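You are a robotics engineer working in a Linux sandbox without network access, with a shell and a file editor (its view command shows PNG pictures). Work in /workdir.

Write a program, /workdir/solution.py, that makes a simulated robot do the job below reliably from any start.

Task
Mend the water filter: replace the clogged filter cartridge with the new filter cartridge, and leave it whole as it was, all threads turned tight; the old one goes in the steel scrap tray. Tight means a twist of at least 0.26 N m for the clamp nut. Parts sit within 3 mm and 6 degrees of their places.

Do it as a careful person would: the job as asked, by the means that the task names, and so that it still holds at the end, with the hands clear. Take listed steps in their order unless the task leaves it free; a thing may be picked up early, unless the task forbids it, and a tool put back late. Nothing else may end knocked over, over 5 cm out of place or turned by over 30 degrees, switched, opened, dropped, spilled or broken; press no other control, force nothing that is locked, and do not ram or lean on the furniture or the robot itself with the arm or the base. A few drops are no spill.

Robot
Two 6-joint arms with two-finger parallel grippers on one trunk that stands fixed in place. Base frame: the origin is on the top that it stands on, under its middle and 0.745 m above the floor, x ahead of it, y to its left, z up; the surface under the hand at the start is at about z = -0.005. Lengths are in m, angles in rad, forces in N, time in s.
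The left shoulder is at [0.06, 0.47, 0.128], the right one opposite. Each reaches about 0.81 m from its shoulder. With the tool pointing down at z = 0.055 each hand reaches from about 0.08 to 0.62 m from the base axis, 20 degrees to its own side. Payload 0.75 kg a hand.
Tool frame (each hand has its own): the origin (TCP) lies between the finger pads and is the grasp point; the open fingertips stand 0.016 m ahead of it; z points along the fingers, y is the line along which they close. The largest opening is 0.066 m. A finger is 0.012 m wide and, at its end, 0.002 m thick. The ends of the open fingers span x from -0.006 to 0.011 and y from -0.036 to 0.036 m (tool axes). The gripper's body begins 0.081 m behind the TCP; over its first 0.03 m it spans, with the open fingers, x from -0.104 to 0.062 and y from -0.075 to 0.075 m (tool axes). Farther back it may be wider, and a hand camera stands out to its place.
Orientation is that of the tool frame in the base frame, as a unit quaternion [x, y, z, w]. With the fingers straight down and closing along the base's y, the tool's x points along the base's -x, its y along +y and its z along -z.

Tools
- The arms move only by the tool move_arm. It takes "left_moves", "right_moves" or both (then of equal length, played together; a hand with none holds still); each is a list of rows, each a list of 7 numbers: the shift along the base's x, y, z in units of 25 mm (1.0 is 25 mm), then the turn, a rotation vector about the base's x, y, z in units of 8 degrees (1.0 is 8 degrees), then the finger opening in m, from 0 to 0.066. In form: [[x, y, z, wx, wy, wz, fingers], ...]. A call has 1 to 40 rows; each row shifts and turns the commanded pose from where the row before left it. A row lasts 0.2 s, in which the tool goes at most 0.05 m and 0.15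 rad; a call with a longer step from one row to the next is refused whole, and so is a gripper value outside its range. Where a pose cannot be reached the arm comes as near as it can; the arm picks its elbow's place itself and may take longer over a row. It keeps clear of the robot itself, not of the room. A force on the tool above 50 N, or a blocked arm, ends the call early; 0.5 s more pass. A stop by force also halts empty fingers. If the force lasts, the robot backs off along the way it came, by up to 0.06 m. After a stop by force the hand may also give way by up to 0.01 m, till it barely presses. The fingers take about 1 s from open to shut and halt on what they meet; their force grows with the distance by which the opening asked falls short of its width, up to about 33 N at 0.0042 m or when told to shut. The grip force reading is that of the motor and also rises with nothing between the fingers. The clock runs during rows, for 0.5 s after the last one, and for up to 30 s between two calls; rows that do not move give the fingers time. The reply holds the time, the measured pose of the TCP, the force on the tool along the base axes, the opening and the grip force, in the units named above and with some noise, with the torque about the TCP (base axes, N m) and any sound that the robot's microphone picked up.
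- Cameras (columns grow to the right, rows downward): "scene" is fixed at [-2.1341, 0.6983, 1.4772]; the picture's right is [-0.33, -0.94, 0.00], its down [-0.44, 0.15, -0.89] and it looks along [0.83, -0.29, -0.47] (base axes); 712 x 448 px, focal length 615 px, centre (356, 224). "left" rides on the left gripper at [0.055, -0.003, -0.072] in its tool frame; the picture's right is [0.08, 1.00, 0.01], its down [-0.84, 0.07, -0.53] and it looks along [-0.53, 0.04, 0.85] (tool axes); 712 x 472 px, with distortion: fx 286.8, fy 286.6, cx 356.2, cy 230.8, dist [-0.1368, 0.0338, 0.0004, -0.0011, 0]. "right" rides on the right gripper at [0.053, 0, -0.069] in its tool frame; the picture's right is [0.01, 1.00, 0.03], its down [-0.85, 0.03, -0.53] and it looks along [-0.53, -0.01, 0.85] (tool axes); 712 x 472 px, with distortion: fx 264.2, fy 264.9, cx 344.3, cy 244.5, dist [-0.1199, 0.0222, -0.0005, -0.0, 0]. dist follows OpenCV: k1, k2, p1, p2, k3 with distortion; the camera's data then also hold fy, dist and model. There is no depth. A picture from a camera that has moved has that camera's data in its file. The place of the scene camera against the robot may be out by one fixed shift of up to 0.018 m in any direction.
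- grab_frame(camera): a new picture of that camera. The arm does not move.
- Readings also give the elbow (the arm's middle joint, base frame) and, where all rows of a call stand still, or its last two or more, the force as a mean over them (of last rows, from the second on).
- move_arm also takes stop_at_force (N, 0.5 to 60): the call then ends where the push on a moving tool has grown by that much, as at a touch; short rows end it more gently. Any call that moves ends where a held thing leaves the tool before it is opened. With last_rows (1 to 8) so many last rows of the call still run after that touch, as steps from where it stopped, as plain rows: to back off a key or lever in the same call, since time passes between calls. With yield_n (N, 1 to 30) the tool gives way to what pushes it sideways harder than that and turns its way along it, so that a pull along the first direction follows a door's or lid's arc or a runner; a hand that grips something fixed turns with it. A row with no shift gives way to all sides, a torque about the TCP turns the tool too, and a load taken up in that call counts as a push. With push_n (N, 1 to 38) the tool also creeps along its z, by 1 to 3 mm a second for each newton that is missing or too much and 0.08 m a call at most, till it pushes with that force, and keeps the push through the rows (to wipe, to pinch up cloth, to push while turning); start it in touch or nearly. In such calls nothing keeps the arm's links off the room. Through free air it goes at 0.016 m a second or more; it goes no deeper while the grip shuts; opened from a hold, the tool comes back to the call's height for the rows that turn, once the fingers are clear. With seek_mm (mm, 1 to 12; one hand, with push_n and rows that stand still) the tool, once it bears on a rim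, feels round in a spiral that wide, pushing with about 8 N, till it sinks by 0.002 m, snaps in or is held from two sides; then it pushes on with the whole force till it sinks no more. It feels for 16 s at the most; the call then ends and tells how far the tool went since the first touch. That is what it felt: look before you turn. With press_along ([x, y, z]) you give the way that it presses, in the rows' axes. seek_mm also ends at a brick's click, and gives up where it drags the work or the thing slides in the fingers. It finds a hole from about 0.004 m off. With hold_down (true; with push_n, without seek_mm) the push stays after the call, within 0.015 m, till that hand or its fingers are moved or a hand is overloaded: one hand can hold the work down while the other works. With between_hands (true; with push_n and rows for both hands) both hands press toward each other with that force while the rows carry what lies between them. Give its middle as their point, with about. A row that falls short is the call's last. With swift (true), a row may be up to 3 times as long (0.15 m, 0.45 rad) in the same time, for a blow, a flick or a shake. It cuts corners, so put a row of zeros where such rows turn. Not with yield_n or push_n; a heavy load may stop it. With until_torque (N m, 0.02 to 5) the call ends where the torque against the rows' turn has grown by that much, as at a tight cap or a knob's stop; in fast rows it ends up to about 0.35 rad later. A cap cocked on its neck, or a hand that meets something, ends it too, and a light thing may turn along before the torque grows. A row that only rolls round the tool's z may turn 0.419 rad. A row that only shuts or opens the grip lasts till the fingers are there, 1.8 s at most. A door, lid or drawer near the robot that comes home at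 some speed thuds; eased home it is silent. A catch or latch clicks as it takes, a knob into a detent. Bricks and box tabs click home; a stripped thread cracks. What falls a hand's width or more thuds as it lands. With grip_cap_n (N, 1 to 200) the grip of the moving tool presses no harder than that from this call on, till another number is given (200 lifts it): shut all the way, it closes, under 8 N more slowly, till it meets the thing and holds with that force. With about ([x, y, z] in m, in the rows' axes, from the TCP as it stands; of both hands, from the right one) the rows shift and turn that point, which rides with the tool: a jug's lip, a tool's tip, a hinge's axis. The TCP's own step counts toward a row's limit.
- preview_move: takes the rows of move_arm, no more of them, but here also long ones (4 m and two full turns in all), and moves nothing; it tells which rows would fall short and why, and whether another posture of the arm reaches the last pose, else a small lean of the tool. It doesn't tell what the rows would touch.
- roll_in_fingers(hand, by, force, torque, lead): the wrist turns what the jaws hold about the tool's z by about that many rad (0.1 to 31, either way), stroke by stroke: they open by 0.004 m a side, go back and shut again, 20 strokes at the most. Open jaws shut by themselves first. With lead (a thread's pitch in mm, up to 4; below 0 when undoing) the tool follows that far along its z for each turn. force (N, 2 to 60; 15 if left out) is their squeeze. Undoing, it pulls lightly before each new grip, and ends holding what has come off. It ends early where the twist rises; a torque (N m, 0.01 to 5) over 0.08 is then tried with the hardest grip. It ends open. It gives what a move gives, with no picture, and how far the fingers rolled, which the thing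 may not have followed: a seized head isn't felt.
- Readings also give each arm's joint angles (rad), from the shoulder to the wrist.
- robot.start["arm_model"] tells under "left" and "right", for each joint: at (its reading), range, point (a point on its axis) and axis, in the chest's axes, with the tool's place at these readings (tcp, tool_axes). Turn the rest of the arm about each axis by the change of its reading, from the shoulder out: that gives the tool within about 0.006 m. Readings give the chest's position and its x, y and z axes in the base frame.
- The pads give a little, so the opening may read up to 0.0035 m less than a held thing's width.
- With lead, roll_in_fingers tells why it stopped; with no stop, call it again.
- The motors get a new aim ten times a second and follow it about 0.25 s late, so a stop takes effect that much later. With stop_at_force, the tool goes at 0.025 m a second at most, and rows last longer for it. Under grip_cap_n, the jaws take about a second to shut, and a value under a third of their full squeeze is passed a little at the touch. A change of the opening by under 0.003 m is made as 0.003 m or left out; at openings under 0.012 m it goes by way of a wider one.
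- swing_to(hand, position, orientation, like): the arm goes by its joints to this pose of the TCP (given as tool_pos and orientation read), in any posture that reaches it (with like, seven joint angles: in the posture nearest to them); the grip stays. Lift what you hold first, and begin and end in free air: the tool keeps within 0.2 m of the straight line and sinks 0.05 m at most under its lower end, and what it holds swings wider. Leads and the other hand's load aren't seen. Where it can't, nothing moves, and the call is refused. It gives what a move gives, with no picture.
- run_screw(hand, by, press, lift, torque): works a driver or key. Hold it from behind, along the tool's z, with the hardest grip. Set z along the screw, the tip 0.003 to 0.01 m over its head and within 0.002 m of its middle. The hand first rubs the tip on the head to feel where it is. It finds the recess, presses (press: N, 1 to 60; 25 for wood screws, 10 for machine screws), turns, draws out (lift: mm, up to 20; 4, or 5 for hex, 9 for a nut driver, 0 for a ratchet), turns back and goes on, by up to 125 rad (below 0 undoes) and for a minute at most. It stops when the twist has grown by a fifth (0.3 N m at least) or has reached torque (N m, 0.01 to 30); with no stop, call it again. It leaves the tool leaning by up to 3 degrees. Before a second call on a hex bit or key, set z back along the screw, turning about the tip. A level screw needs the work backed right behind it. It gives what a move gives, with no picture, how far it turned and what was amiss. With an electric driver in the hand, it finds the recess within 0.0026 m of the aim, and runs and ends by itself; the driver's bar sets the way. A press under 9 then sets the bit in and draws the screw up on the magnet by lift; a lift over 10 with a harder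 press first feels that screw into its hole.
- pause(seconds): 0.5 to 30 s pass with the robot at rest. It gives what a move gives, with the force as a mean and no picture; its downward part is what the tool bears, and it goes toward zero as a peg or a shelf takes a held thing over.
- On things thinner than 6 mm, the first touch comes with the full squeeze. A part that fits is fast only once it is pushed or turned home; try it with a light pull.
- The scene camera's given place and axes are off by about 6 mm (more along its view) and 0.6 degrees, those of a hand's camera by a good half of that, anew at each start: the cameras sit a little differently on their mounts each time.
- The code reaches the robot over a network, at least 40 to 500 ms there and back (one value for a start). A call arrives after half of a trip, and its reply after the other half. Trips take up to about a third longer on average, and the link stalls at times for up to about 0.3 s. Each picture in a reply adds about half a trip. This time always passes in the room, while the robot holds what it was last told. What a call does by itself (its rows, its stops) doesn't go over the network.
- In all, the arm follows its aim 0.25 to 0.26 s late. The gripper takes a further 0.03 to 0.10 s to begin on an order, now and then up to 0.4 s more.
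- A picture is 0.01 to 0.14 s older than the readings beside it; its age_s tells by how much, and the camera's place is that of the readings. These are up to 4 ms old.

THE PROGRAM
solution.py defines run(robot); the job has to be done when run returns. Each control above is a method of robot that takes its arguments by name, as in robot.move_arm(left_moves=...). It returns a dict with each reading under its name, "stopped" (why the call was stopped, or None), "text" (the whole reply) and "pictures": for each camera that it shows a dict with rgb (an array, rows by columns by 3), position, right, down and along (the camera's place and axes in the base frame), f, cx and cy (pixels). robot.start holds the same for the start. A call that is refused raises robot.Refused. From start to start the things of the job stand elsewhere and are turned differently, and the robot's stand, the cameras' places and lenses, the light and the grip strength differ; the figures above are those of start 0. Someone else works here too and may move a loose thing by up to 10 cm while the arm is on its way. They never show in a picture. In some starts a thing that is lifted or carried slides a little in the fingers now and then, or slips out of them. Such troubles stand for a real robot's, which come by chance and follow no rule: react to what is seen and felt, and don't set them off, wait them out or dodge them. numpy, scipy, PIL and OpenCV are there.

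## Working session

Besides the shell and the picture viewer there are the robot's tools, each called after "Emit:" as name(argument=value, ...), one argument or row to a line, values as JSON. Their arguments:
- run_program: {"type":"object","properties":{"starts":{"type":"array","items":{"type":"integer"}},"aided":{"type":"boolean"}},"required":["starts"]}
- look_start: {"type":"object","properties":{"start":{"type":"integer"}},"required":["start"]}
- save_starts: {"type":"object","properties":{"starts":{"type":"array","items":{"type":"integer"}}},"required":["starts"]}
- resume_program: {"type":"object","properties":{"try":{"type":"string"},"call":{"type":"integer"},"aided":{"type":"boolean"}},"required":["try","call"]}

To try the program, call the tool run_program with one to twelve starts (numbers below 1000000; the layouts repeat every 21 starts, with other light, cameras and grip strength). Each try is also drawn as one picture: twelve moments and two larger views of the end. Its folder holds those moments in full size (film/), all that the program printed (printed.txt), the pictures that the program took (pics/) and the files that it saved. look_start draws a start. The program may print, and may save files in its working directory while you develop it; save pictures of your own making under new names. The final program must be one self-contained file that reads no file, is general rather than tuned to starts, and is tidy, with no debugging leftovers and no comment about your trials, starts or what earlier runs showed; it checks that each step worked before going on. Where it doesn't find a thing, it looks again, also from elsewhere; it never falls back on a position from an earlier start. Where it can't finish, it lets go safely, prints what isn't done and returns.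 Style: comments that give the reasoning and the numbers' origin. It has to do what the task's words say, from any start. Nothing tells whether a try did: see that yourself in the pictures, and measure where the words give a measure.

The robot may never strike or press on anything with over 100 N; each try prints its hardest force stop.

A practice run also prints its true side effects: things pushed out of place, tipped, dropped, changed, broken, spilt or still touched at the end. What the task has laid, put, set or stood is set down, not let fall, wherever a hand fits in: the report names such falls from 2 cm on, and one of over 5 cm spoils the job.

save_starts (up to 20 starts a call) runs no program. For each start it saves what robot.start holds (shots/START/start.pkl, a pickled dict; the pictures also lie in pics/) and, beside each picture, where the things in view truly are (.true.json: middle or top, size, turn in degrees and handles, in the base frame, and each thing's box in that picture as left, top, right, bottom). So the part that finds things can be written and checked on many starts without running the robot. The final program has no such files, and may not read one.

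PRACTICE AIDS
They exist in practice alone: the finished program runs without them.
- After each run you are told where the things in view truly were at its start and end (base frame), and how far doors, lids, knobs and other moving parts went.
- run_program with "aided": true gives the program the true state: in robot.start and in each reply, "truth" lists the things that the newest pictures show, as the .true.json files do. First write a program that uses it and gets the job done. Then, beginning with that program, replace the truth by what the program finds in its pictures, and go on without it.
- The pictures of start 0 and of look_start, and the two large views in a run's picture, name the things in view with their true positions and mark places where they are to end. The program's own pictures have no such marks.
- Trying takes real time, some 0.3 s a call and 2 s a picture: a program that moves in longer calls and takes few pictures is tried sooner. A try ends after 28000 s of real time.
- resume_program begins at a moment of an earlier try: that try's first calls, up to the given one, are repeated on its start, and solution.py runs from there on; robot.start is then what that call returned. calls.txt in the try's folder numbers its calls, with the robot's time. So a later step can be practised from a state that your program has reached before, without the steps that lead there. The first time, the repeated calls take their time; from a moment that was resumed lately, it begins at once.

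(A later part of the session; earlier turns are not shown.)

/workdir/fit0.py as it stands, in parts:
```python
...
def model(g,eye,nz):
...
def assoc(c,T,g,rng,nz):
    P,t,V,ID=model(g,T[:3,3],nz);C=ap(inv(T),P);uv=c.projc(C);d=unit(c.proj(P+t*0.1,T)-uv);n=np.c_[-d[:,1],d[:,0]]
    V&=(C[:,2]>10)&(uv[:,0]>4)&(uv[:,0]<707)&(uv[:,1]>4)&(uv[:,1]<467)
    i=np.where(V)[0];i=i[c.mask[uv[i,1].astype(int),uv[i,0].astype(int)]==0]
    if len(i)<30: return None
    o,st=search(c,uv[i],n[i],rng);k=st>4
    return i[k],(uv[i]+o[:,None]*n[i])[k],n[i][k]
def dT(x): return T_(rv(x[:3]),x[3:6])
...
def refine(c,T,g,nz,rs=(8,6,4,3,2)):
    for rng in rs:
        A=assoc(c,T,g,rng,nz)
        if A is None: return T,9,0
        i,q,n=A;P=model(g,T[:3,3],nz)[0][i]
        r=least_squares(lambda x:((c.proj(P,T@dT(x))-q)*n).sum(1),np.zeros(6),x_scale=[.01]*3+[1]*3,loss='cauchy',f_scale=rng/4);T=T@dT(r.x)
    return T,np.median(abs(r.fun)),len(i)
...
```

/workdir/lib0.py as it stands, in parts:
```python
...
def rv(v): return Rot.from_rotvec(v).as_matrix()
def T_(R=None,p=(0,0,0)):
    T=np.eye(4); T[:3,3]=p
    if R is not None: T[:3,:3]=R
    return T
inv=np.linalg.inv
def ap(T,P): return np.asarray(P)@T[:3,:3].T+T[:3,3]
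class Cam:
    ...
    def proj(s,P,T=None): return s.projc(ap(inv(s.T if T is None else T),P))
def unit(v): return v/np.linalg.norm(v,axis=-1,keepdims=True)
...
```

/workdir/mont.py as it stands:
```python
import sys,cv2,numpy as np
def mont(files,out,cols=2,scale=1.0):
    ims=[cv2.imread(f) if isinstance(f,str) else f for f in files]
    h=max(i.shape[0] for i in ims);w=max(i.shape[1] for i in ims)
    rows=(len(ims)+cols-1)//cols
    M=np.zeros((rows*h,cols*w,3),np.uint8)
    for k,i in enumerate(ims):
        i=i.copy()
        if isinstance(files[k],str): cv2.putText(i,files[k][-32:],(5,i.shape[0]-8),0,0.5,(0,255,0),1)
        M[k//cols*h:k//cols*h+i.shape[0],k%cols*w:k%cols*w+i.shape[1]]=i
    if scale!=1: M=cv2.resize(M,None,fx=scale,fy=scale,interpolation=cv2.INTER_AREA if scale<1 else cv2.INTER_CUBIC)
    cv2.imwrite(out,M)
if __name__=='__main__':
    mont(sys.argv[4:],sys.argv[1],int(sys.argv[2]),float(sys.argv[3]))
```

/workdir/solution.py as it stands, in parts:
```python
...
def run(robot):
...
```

View /workdir/v/a.png

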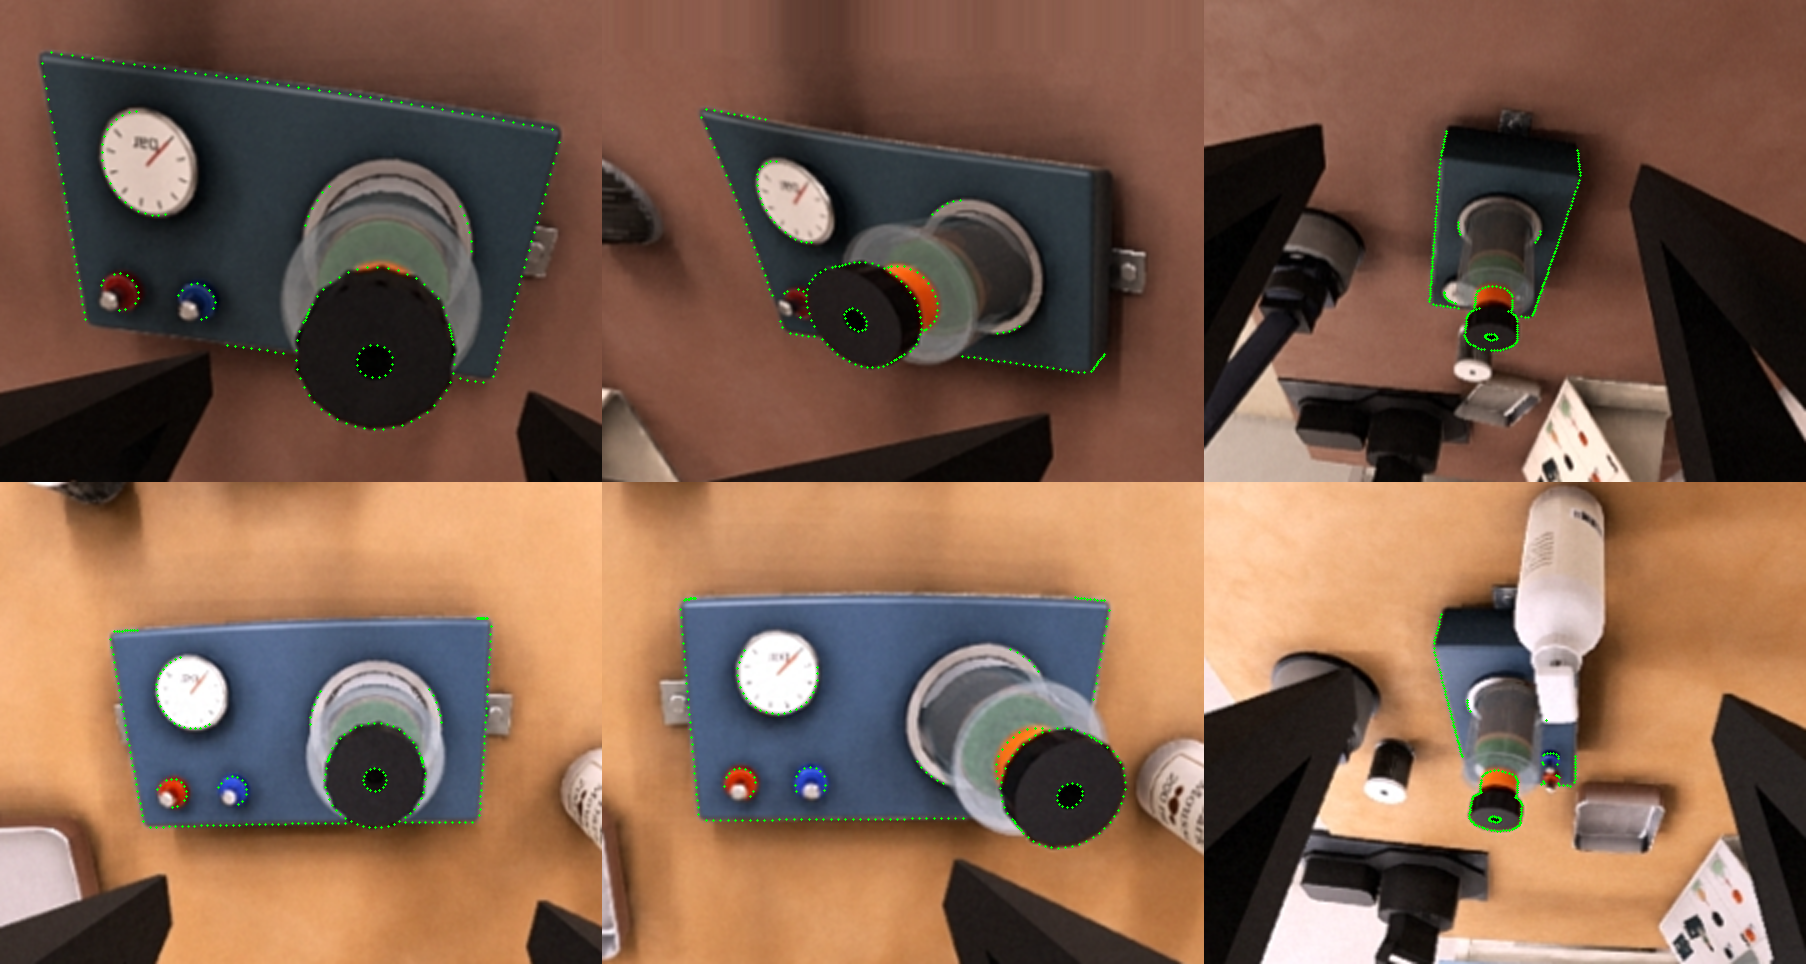

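```bash
cd /workdir; cat > fit2.py <<'E'
from fit0 import *
V,g=pickle.load(open('V2.pkl','rb'))
k=110/(110-g['z']);z=g['z']
for a in 'gh fh rh'.split(): g[a]-=z
for a in 'x0 x1 w gx gy gr gh bx by rx fr fh rr rh nr hr'.split(): g[a]*=k
g['z']=0
for v in V: v['T'][2,3]-=z;v['T'][:3,3]*=k
keys='x0 x1 w gx gy gr gh bx by rx fr fh rr rh nr hr'.split()
W=V
for it,rng in enumerate((3,2,2,2,2)):
    H=np.eye(len(keys))*0.01;bb=np.zeros(len(keys));es=[]
    for v in W:
        c=v['c'];v['T'],e,_=refine(c,v['T'],g,v['nz'],(rng,));T=v['T'];i,q,n=assoc(c,T,g,rng,v['nz']);es.append(e);v['e']=e
        f=lambda gg,x:((c.proj(model(gg,T[:3,3],v['nz'])[0][i],T@dT(x))-q)*n).sum(1)
        r=f(g,np.zeros(6));w=1/np.sqrt(1+(r/0.5)**2)
        A=np.array([(f({**g,k:g[k]+.01},np.zeros(6))-r)/.01*w for k in keys]).T;B=np.array([(f(g,x*1e-5)-r)/1e-5*w for x in np.eye(6)]).T
        v['H']=B.T@B
        A-=B@np.linalg.lstsq(B,A,rcond=None)[0];H+=A.T@A;bb+=A.T@(r*w)
    for k,d in zip(keys,np.linalg.solve(H,-bb)): g[k]+=d
print(np.median(es),{k:round(float(g[k]),2) for k in keys})
pickle.dump((V,g),open('V3.pkl','wb'))
E
python3 fit2.py
cat > fit3.py <<'E'
from fit0 import *
V,g=pickle.load(open('V3.pkl','rb'))
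J=[0,1,3,4,5,6]
def fk(am,q):
    T=np.eye(4);T[2,3]=0.128;ax=[];pt=[]
    for j,a in zip(J,q):
        w=unit(np.array(am['axis'][j]));p=np.array(am['point'][j]);ax.append(T[:3,:3]@w);pt.append(ap(T,p))
        R=rv(w*(a-am['at'][j]));T=T@T_(R,p-R@p)
    return T@T_(np.array(am['tool_axes']).T,am['tcp']),np.array(ax),np.array(pt)
def grav(T,ax,pt):
    ms=[(1,0.8,(pt[1]+2*pt[2])/3),(2,0.35,(pt[2]+pt[3])/2),(3,0.4,(pt[3]+pt[4])/2),(4,0.2,(pt[4]+pt[5])/2),(5,0.6,ap(T,[0,0,-0.09]))]
    return np.array([sum(np.cross(c-pt[j],[0,0,-9.81*m])@ax[j] for k,m,c in ms if k>=j) for j in range(6)])
if __name__=='__main__':
 for run in('003_start7','003_start0','003_start1'):
    W=[v for v in V if v['run']==run and v['l']['side']=='left' and v['k']<22]
    for v in W:
        q=np.array(v['l']['r']['left_joint angles'])[J];v['q']=q
        T,v['ax'],v['pt']=fk(v['am']['left'],q);v['tau']=grav(T,v['ax'],v['pt'])
        v['fkerr']=(T[:3,3]-v['Tt'][:3,3])*1000
    def res(x,mode,raw=False):
        out=[]
        for v in W:
            dq=x[:6]+(x[13:19]*v['tau'] if mode>0 else 0)+(x[19:25]*np.tanh(v['tau']/0.1) if mode>1 else 0)+(x[25:31]*(v['q']-W[0]['q']) if mode>2 else 0)
            E=np.eye(4)
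            for w,p,a in zip(v['ax'],v['pt'],dq): R=rv(w*a);E=E@T_(R,p-R@p)
            Tp=inv(v['U']@dT([0,0,x[31],*x[32:35]]))@E@v['c'].T@dT(x[6:12]);Tp[:3,3]*=1000/(v['s']+x[12])
            D=inv(v['T'])@Tp;e=np.r_[Rot.from_matrix(D[:3,:3]).as_rotvec(),D[:3,3]]
            if raw:
                Dw=Tp@inv(v['T']);out.append(np.r_[np.degrees(v['U'][:3,:3]@Rot.from_matrix(Dw[:3,:3]).as_rotvec()),v['U'][:3,:3]@(ap(Dw,[0,0,80])-[0,0,80])])
            else:
                C=inv(v['H'])*4+np.diag([0.0015]*3+[.3]*3)**2;out.append(np.linalg.solve(np.linalg.cholesky(C),e))
        if raw: return np.array(out)
        return np.r_[np.concatenate(out),x/np.r_[[.05]*6,[.006]*3,[.003]*3,.005,[.02]*6,[.01]*6,[.02]*6,.005,[.0005]*3]]
    for mode in(0,1,2,3):
        r=least_squares(res,np.zeros(35),args=(mode,),x_scale=0.01,loss='soft_l1',f_scale=2);x=r.x
        print(run,mode,'cost',round(r.cost,1),'rms',np.sqrt((res(x,mode,True)**2).mean(0)).round(2))
        print('   off',np.degrees(x[:6]).round(2),'cam',np.degrees(x[6:9]).round(2),(x[9:12]*1e3).round(1),'s',x[12].round(3),'sag',np.degrees(x[13:19]).round(2),'play',np.degrees(x[19:25]).round(2),'gain',x[25:31].round(3))
        if mode==1 and run[-1]=='0': print(np.c_[[v['k'] for v in W],res(x,mode,True),[v['q'] for v in W],[v['fkerr'] for v in W]].round(2))
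E
python3 fit3.py
```

```text
0.23588924102128644 {'x0': -59.64, 'x1': 139.21, 'w': 54.63, 'gx': 95.21, 'gy': -22.23, 'gr': 17.93, 'gh': 12.37, 'bx': 80.73, 'by': 31.85, 'rx': 115.65, 'fr': 7.11, 'fh': 10.65, 'rr': 34.52, 'rh': 8.14, 'nr': 18.43, 'hr': 4.2}
003_start7 0 cost 45.1 rms [0.13 0.24 0.22 0.36 0.82 0.87]
   off [ 0.81  0.24 -0.52 -1.51 -0.1  -3.44] cam [-0.05 -0.49 -0.17] [-1.4  1.2 -2.6] s -0.006 sag [-0.  0.  0. -0. -0.  0.] play [ 0.  0. -0.  0.  0.  0.] gain [ 0. -0.  0. -0. -0.  0.]
003_start7 1 cost 40.5 rms [0.13 0.22 0.22 0.37 0.87 0.78]
   off [ 0.8   0.12  0.95 -1.49 -0.19 -3.42] cam [-0.05 -0.5  -0.18] [-1.4  1.5 -2.8] s -0.006 sag [-0.   -0.   -0.35  0.09  0.2  -0.  ] play [ 0. -0.  0. -0.  0. -0.] gain [ 0.  0. -0.  0.  0.  0.]
003_start7 2 cost 38.2 rms [0.12 0.21 0.22 0.39 0.75 0.77]
   off [ 0.78  0.15  1.23 -1.45 -0.2  -3.42] cam [-0.06 -0.51 -0.18] [-1.4  1.5 -2.8] s -0.006 sag [-0.   -0.01 -0.44 -0.6   0.34 -0.  ] play [ 0.    0.01  0.05  0.26 -0.01 -0.01] gain [-0. -0.  0. -0.  0.  0.]
003_start7 3 cost 27.2 rms [0.11 0.19 0.17 0.38 0.91 0.73]
   off [ 0.71  0.93  1.12 -1.34  0.05 -3.24] cam [ 0.02 -0.39 -0.15] [-1.6  1.3 -2.5] s -0.002 sag [-0.   -0.14 -0.53  0.1   0.28  0.  ] play [0.   0.04 0.04 0.19 0.01 0.  ] gain [0.001 0.019 0.008 0.004 0.002 0.002]
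003_start0 0 cost 65.5 rms [0.42 0.31 0.28 0.44 1.08 0.72]
   off [-0.77 -0.81  0.27  3.23 -1.25  0.87] cam [0.1  0.07 0.04] [-0.6 -0.1  0.6] s -0.004 sag [ 0. -0.  0.  0.  0.  0.] play [ 0.  0. -0.  0.  0.  0.] gain [ 0. -0.  0.  0.  0. -0.]
003_start0 1 cost 54.1 rms [0.41 0.32 0.28 0.43 1.28 0.61]
   off [-0.88 -1.29  1.61  3.33 -1.22  0.93] cam [0.07 0.08 0.04] [-0.5 -0.6  1.3] s -0.004 sag [ 0.    0.02 -0.28  0.78  0.24  0.  ] play [-0. -0. -0.  0.  0.  0.] gain [ 0. -0.  0.  0. -0.  0.]
[[ 0.   -0.03 -0.03 -0.11 -0.12  0.15 -0.63  1.26  0.28  0.98 -0.    1.91  1.25  0.04  0.02 -0.27]
 [ 1.   -0.04 -0.03 -0.11 -0.12  0.15 -0.63  1.26  0.28  0.98 -0.    1.91  1.25  0.04  0.02 -0.27]
 [ 2.   -0.08  0.08  0.12  0.65  0.28 -1.01  1.26  0.21  1.41 -0.    1.54  1.26  0.16 -0.42  0.29]
 [ 3.    0.06  0.02 -0.11 -0.07  0.13 -0.14  1.25  0.25  1.    0.01  1.9   0.47  0.38  0.08 -0.26]
 [ 4.    1.57  0.19  0.1   0.11  0.87  0.07  1.25  0.21  1.41  0.01  1.54  0.47 -0.18  0.25 -0.54]
 [ 5.    0.14 -0.02 -0.09 -0.37  0.19  0.78  1.25  0.26  0.97  0.02  1.92 -0.32  0.16 -0.34 -0.36]
 [ 6.    0.01  0.03  0.11  0.41 -0.22 -0.02  1.24  0.22  1.4   0.02  1.56 -0.33  0.4   0.37  0.19]
 [ 7.    0.15 -0.05 -0.13 -0.39  0.02  0.39  1.25  0.28  0.95  0.02  1.94 -1.1   0.42 -0.2  -0.48]
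 [ 8.    0.09 -0.13  0.03  0.39 -0.05 -0.09  1.24  0.23  1.38  0.02  1.58 -1.11 -0.24 -0.27  0.18]
 [ 9.   -0.12 -0.24 -0.34  1.38  0.23 -0.47  1.31  0.76  0.28 -0.    2.11  1.31  0.16  0.13 -0.1 ]
 [10.   -0.04 -0.17 -0.06  0.07 -0.8  -0.96  1.04 -0.33  1.74 -0.    1.73  1.04  0.27 -0.12 -0.35]
 [12.   -0.04 -0.24 -0.12 -0.34 -0.44  0.22  1.12  0.24  0.98 -0.    1.92  1.12  0.53 -0.09 -0.66]
 [13.    0.09 -0.41 -0.15  0.08 -0.17  1.05  0.94  0.56  0.58  0.42  2.2   1.16  0.68  0.28 -0.02]
 [14.    0.08 -0.64  0.   -0.25 -0.57  0.33  0.9   0.53  0.89  0.41  2.    1.03 -0.16 -0.15 -0.07]
 [15.    0.1   0.16  0.08 -0.36 -0.19 -1.05  1.41 -0.31  1.72  0.11  1.26 -0.18  0.11  0.02 -0.19]
 [16.    0.08  0.59  0.83  0.15  0.11  0.47  1.24 -0.74  2.43  0.52  0.63 -0.64  0.08 -0.16  0.13]
 [20.    0.6  -0.57 -0.65  0.14  0.79  0.02  0.83 -0.17  2.06  0.87  1.35 -1.78 -0.03 -0.05  0.08]
 [21.    0.34 -0.57 -0.04  0.1  -5.17 -0.54  0.14 -0.64  1.92  0.34  1.83 -1.34 -0.06 -0.27 -0.44]]
003_start0 2 cost 51.0 rms [0.39 0.28 0.26 0.44 1.17 0.62]
   off [-0.88 -1.14  2.45  3.36 -1.31  0.89] cam [0.04 0.06 0.03] [-0.5 -0.5  1.1] s -0.005 sag [-0.    0.   -0.51 -0.32  0.67 -0.  ] play [ 0.   -0.04  0.09  0.34 -0.07  0.  ] gain [ 0. -0. -0. -0.  0.  0.]
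003_start0 3 cost 47.7 rms [0.39 0.25 0.26 0.41 1.24 0.71]
   off [-0.87 -0.92  2.63  3.34 -1.17  0.93] cam [0.07 0.06 0.03] [-0.5 -0.4  0.8] s -0.001 sag [ 0.   -0.03 -0.61 -0.14  0.78  0.  ] play [ 0.   -0.04  0.1   0.36 -0.06  0.  ] gain [0.006 0.009 0.006 0.008 0.005 0.001]
003_start1 0 cost 51.3 rms [0.56 0.2  0.28 0.31 0.54 0.75]
   off [ 0.37  0.32  0.15 -1.95  0.36 -0.83] cam [0.11 0.3  0.23] [ 0.2 -2.4  2.2] s -0.004 sag [ 0. -0.  0.  0. -0. -0.] play [-0. -0.  0. -0.  0.  0.] gain [-0. -0.  0. -0.  0. -0.]
003_start1 1 cost 47.5 rms [0.57 0.17 0.26 0.4  0.63 0.81]
   off [ 0.45  0.41 -0.48 -2.04  0.31 -0.82] cam [0.13 0.27 0.23] [ 0.3 -2.   1.8] s -0.004 sag [ 0.    0.    0.15 -0.38 -0.   -0.  ] play [ 0.  0.  0.  0.  0. -0.] gain [ 0.  0.  0.  0. -0. -0.]
003_start1 2 cost 47.3 rms [0.57 0.17 0.26 0.41 0.64 0.81]
   off [ 0.44  0.38 -0.44 -2.04  0.31 -0.84] cam [0.14 0.27 0.23] [ 0.3 -2.   1.8] s -0.004 sag [ 0.    0.01  0.15 -0.28  0.18 -0.  ] play [-0.    0.02 -0.02 -0.04 -0.06 -0.01] gain [0. 0. 0. 0. 0. 0.]
003_start1 3 cost 45.3 rms [0.56 0.17 0.25 0.41 0.68 0.79]
   off [ 0.44  0.68 -1.   -2.04  0.29 -0.9 ] cam [0.12 0.27 0.23] [ 0.2 -2.   1.8] s -0.005 sag [ 0.   -0.04  0.3  -0.25  0.28  0.  ] play [ 0.    0.03 -0.04  0.04 -0.08  0.  ] gain [-0.003  0.004  0.     0.003  0.003 -0.001]
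```

```bash
cd /workdir; python3 - <<'E'
import cv2
from mont import mont
def cr(f,x,y,w=300,h=300,k=3):
    im=cv2.imread(f)[y:y+h,x:x+w]
    im=(255*(im/255.)**0.45).astype('uint8')
    return cv2.resize(im,None,fx=k,fy=k,interpolation=cv2.INTER_CUBIC)
mont([cr('runs/002_start0/pics/033_left.png',200,170),cr('runs/002_start0/pics/005_left.png',0,170)],'v/a.png',2)
E
```

```text
(no output)
```

View /workdir/v/a.png

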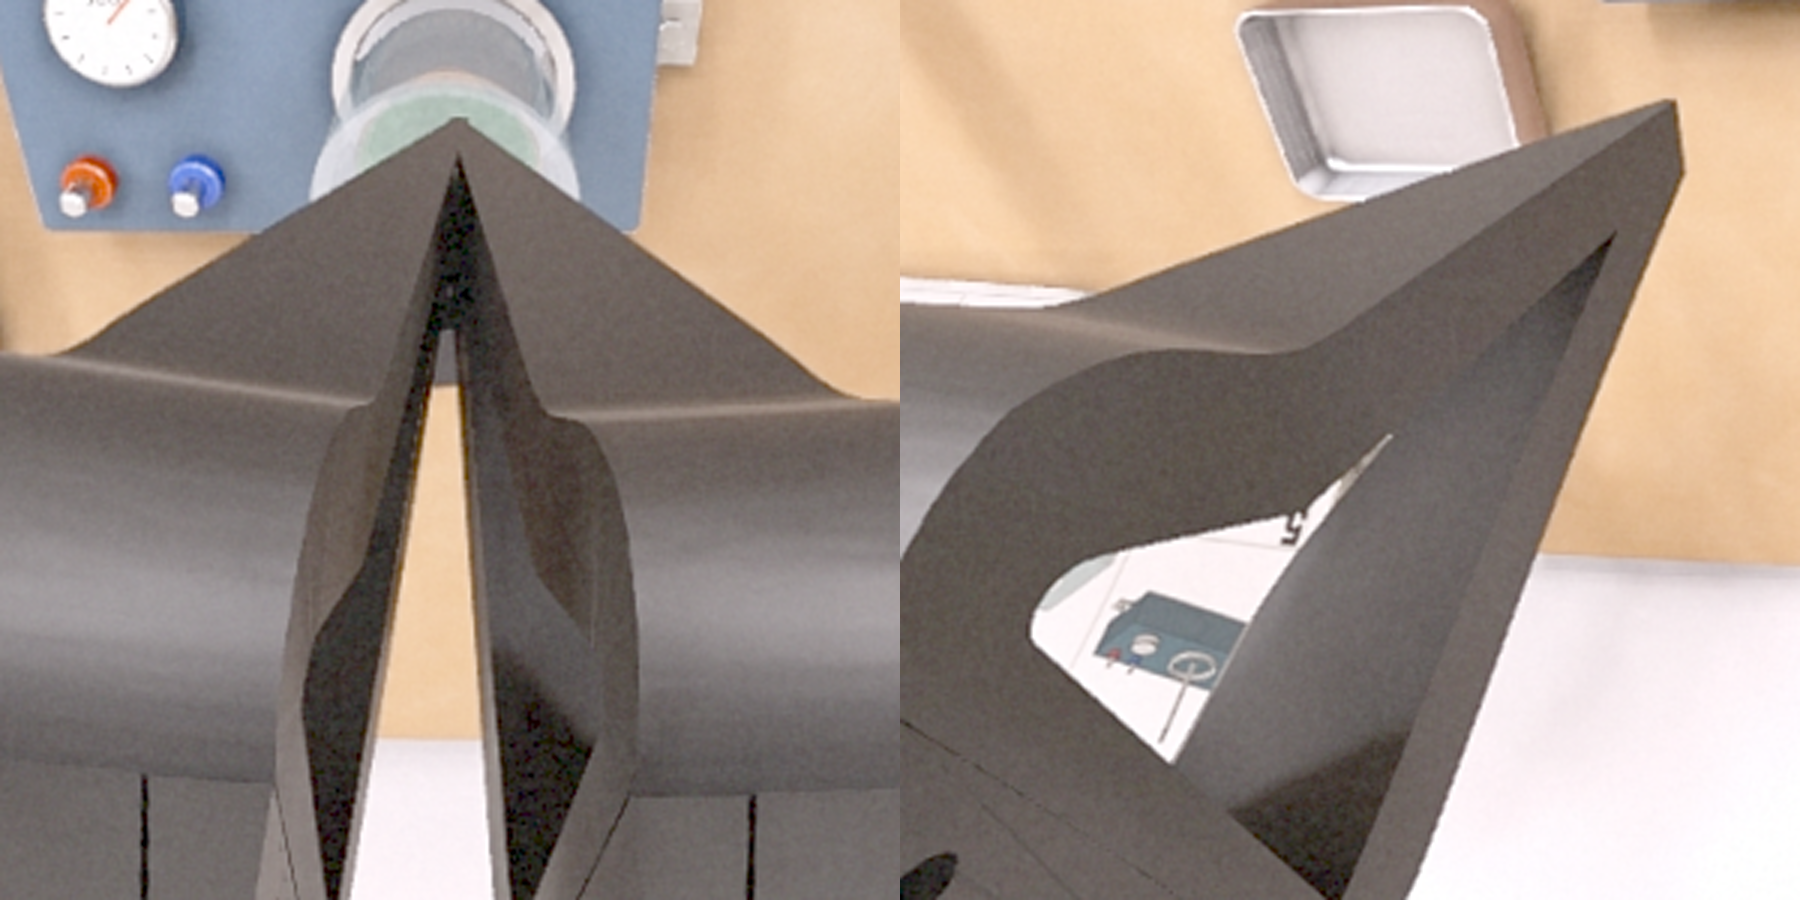

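```bash
cd /workdir; cat > fitf.py <<'E'
from fit0 import *
def fmodel(g,op):
    A,B,C,D,E=[g[0],g[1],g[2]],[g[3],g[1],g[2]],[g[4],g[5],-40],[g[3],g[6],g[2]],[g[7],g[8],-25]
    P=[];t=[];O=[]
    for sg in(-1,1):
        for a,b,n,o in((A,B,12,[0,0,1]),(A,C,25,[-1,0,0]),(D,E,25,[1,1,0])):
            a=(np.array(a)+[0,op*500,0])*[1,sg,1];b=(np.array(b)+[0,op*500,0])*[1,sg,1]
            P.append(a+np.linspace(.15 if n<20 else .03,.85 if n<20 else 1,n)[:,None]*(b-a));t.append(np.tile(unit(b-a),(n,1)));O.append(np.tile(np.array(o)*[1,sg,1],(n,1)))
    return np.vstack(P)/1000,np.vstack(t),np.vstack(O)
def fsearch(c,X,g,op,rng):
    P,t,O=fmodel(g,op);uv=c.proj(P,X);d=unit(c.proj(P+t*1e-4,X)-uv);n=np.c_[-d[:,1],d[:,0]];n*=np.sign(((c.proj(P+O*1e-4,X)-uv)*n).sum(1))[:,None]
    s=np.arange(-rng-1,rng+1.01,.5);q=(uv[:,None]+s[:,None]*n[:,None]).astype('f4')
    G=cv2.GaussianBlur(c.rgb.astype('f4').mean(2),(0,0),.8);pr=cv2.remap(G,q[...,0],q[...,1],cv2.INTER_LINEAR,borderMode=cv2.BORDER_REPLICATE)
    if rng>4: pr=np.log(pr+25)*60
    gr=pr[:,2:]-pr[:,:-2];s=s[1:-1];k=gr[:,1:-1].argmax(1)+1;i=np.arange(len(k));a,b,d=gr[i,k-1],gr[i,k],gr[i,k+1]
    o=s[k]+.25*np.clip((a-d)/np.minimum(a-2*b+d,-1e-6),-1,1);ok=(b>5)&(uv[:,1]<465)&(uv[:,0]>5)&(uv[:,0]<705)
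    return np.where(ok)[0],(uv+o[:,None]*n)[ok],n[ok]
S=[]
for s in range(20):
    d=pickle.load(open(f'shots/{s}/start.pkl','rb'))
    for h in('left','right'):
        c=Cam(d['pictures'][h]);Tt=T_(Rot.from_quat(d[h+'_orientation']).as_matrix(),d[h+'_tool_pos']);S.append(dict(n=f'{s}{h}',X=inv(Tt)@c.T,ims=[(c,0.066)],x=np.zeros(6)))
for run in('003_start7','003_start0','003_start1'):
    D=pickle.load(open(f'runs/{run}/log.pkl','rb'));ims=[]
    for k in(0,21,22,23):
        l=D['log'][k];c=Cam(l['pic']);Tt=T_(Rot.from_quat(l['r']['left_orientation']).as_matrix(),l['r']['left_tool_pos']);ims.append((c,l['r']['left_opening']));print(l['r']['left_opening'],end=' ')
    S.append(dict(n=run,X=inv(Tt)@c.T,ims=ims,x=np.zeros(6)))
g=np.array([-.5,-.5,16,9.5,-11,3.,0.5,20,14.]);sig=np.r_[[.004]*3,[.002]*3]
for it,rng in enumerate((25,20,12,8,5,3,3,2,2,2)):
    H=np.eye(9)*.1;bb=np.zeros(9);es=[]
    for v in S:
        A_=[fsearch(c,v['X']@dT(v['x']),g,op,rng) for c,op in v['ims']]
        f=lambda g,x:np.r_[np.concatenate([((c.proj(fmodel(g,op)[0][i],v['X']@dT(x))-q)*n).sum(1) for (c,op),(i,q,n) in zip(v['ims'],A_)]),x/sig*.3]
        r=least_squares(lambda x:f(g,x),v['x'],x_scale=sig,loss='cauchy',f_scale=rng/4);v['x']=x=r.x;r=r.fun;w=1/np.sqrt(1+(r/(rng/4))**2);w[-6:]=1;es.append(np.median(abs(r)))
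        A=np.array([(f(g+e*.01,x)-r)/.01*w for e in np.eye(9)]).T;B=np.array([(f(g,x+e*1e-6)-r)/1e-6*w for e in np.eye(6)]).T
        A-=B@np.linalg.lstsq(B,A,rcond=None)[0];H+=A.T@A;bb+=A.T@(r*w)
    g+=np.linalg.solve(H,-bb);print(g.round(2),np.median(es),max(es))
X=np.array([v['x'] for v in S])*np.r_[[57.3]*3,[1e3]*3];print(X.mean(0),X.std(0))
for i in(0,2,14,40,41,42):print(S[i]['n'],X[i].round(2),es[i])
E
python3 fitf.py
```

```text
0.066 0.066 0.04 0.02 0.066 0.066 0.04 0.02 0.0659 0.0659 0.0399 0.0199 [  0.54  -0.35  15.9    9.91 -20.43   6.08   1.41  18.29  19.32] 1.3313330762264641 2.2133983922140636
[ -0.74   0.03  16.41   8.84 -23.26   6.78   2.04  17.24  19.98] 0.35500608648667625 0.9934831671584594
[ -1.29   0.06  16.11   8.42 -23.15   6.52   1.83  16.61  20.12] 0.14349712643857448 0.8232082672128093
[ -1.43   0.02  15.76   8.22 -22.29   6.01   1.9   16.45  19.74] 0.14241466640081107 0.7910756171785622
[ -1.41  -0.01  15.56   8.21 -21.69   5.71   1.89  16.48  19.46] 0.13570440511148404 0.6119004830448525
[ -1.56  -0.05  16.04   8.32 -21.85   5.62   1.82  16.58  19.73] 0.1539086732358272 0.4343915665330483
[ -1.57  -0.07  15.84   8.26 -21.8    5.59   1.99  16.55  19.65] 0.10783594237989974 0.4091594720647671
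[ -1.57  -0.07  15.95   8.29 -21.86   5.62   1.89  16.57  19.69] 0.09953475308958043 0.318461689715979
[ -1.56  -0.08  15.86   8.3  -21.82   5.61   1.91  16.57  19.62] 0.09678824453391341 0.30132403301463173
[ -1.55  -0.08  15.92   8.31 -21.84   5.62   1.9   16.6   19.62] 0.09613926480771748 0.34116601523807366
[-0.0337 -0.0522  0.1178 -0.0959  0.0225 -0.0025] [0.187  0.7586 0.4428 3.1297 1.7685 4.2574]
0left [ 0.22  0.13  0.45 -0.92  1.05 -0.43] 0.08745053657598004
1left [ 0.26  0.51  0.2  -0.54 -1.73  2.11] 0.08430808553595126
7left [-0.1  -0.01 -0.45 -2.46  1.66 -3.64] 0.09176621834827597
003_start7 [-0.05 -0.25 -0.44 -1.72  1.64 -3.42] 0.10430320099984271
003_start0 [ 0.22  0.09  0.52 -0.55  1.04 -0.34] 0.11024589239252189
003_start1 [ 0.07  0.34  0.31 -0.   -2.07  2.77] 0.13259580284812933
```

```bash
cd /workdir; cat > solution.py <<'E'
import numpy as np, pickle, cv2
from scipy.spatial.transform import Rotation as Rot
np.set_printoptions(suppress=True,precision=2,linewidth=200)
DOWN=np.diag([-1.,1,-1]);J=[0,1,3,4,5,6]
def rv(v): return cv2.Rodrigues(np.array(v,float))[0]
def lg(R): return Rot.from_matrix(R).as_rotvec()
def T_(R,p):
    T=np.eye(4);T[:3,:3]=R;T[:3,3]=p;return T
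def diff(A,B): return np.r_[A[:3,3]-B[:3,3],lg(A[:3,:3]@B[:3,:3].T)]
def run(robot):
    f=open('log.txt','w');am=robot.start['arm_model']['left']
    def fk(q):
        T=np.eye(4);T[2,3]=0.128;ax=[];pt=[]
        for j,a in zip(J,q):
            w=np.array(am['axis'][j]);p=np.array(am['point'][j]);ax.append(T[:3,:3]@w);pt.append(T[:3,:3]@p+T[:3,3])
            R=rv(w*(a-am['at'][j]));T=T@T_(R,p-R@p)
        T=T@T_(np.array(am['tool_axes']).T,am['tcp']);ax=np.array(ax)
        return T,np.c_[np.cross(ax,T[:3,3]-pt),ax].T
    S={}
    def read(r): S['T']=T_(Rot.from_quat(r['left_orientation']).as_matrix(),r['left_tool_pos']);S['q']=np.array(r['left_joint angles'])[J];S['r']=r
    read(robot.start);S['c']=S['T']
    def send(ds,tag):
        r=robot.move_arm(left_moves=[list(d[:3]/0.025)+list(np.degrees(d[3:])/8)+[0.066] for d in ds]);read(r)
        for d in ds: S['c']=T_(rv(d[3:])@S['c'][:3,:3],S['c'][:3,3]+d[:3])
        e=diff(S['T'],S['c']);Jm=fk(S['q'])[1]
        print(tag,r['time'],'err',e[:3]*1e3,np.degrees(e[3:]),'dq mrad',np.linalg.solve(Jm,e).round(4)*1e3,'F',r.get('left_mean force',r['left_ft_force']),file=f)
    def go(p,tag):
        d=diff(T_(DOWN,p),S['c']);n=int(np.linalg.norm(d[:3])/0.02)+1;send([d/n]*n+[0*d]*2,tag)
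    def dither(amp,n,hold,tag,lo=0.1):
        Jm=fk(S['q'])[1];o=[np.zeros(6)]
        for k,a in enumerate(np.linspace(1,lo,n)): o+=[Jm@amp*a*(-1)**k]*hold
        send(list(np.diff(o+[np.zeros(6)]*3,axis=0)),tag)
    amp=np.array([8,8,8,8,8,8])*1e-3
    for a,n,hold in((1,12,1),(1,12,2),(1.6,12,1),(1.6,16,2)):
        for d in([0,0,0.03],[0,0,-0.03],[0.03,0.03,0],[-0.03,-0.03,0]):
            go(np.array([0.2,0.1,0.24])+d,'away');go([0.2,0.1,0.24],'back');dither(amp*a,n,hold,f'   dith{a},{n},{hold}')
    go([0.2,0.1,0.28],'up')
    for k in range(20): go([0.2,0.1,0.28-0.004*(k+1)],'down4')
    for k in range(14): go([0.2,0.1+0.0005*(k+1),0.2],'y+.5')
    for k in range(14): go([0.2+0.0005*(k+1),0.107,0.2],'x+.5')
    f.close()
E
```

```text
(no output)
```

Emit:
run_program(
  starts=[1],
  aided=true,
)

```text
start 1: the program ran to its end; ended at 188 s after 97 calls; force stops 0; side effects: none; picture: runs/004_start1/film.png
truly, at the start (base frame, m): filter cartridge middle [0.31, 0.006, 0.025], turned -33.0 degrees; baffle disc middle [0.155, 0.098, 0.102], turned -84.0 degrees; filter bowl middle [0.155, 0.098, 0.079], turned -84.0 degrees; clamp nut middle [0.155, 0.098, 0.137], turned -84.0 degrees; clogged filter cartridge middle [0.155, 0.098, 0.069], turned -84.0 degrees; steel scrap tray top [0.175, -0.184, 0.004], turned 138.0 degrees; steel scrap tray middle [0.175, -0.184, 0.015], turned 138.0 degrees; leaflet middle [0.433, -0.393, 0.124], turned -75.0 degrees
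truly, at the end (base frame, m): filter cartridge middle [0.31, 0.006, 0.025], turned -33.0 degrees; baffle disc middle [0.155, 0.098, 0.102], turned -84.0 degrees; filter bowl middle [0.155, 0.098, 0.079], turned -84.0 degrees; clamp nut middle [0.155, 0.098, 0.137], turned -84.0 degrees; clogged filter cartridge middle [0.155, 0.098, 0.069], turned -84.0 degrees; steel scrap tray top [0.175, -0.184, 0.004], turned 138.0 degrees; steel scrap tray middle [0.175, -0.184, 0.015], turned 138.0 degrees; leaflet middle [0.433, -0.393, 0.124], turned -75.0 degrees
```

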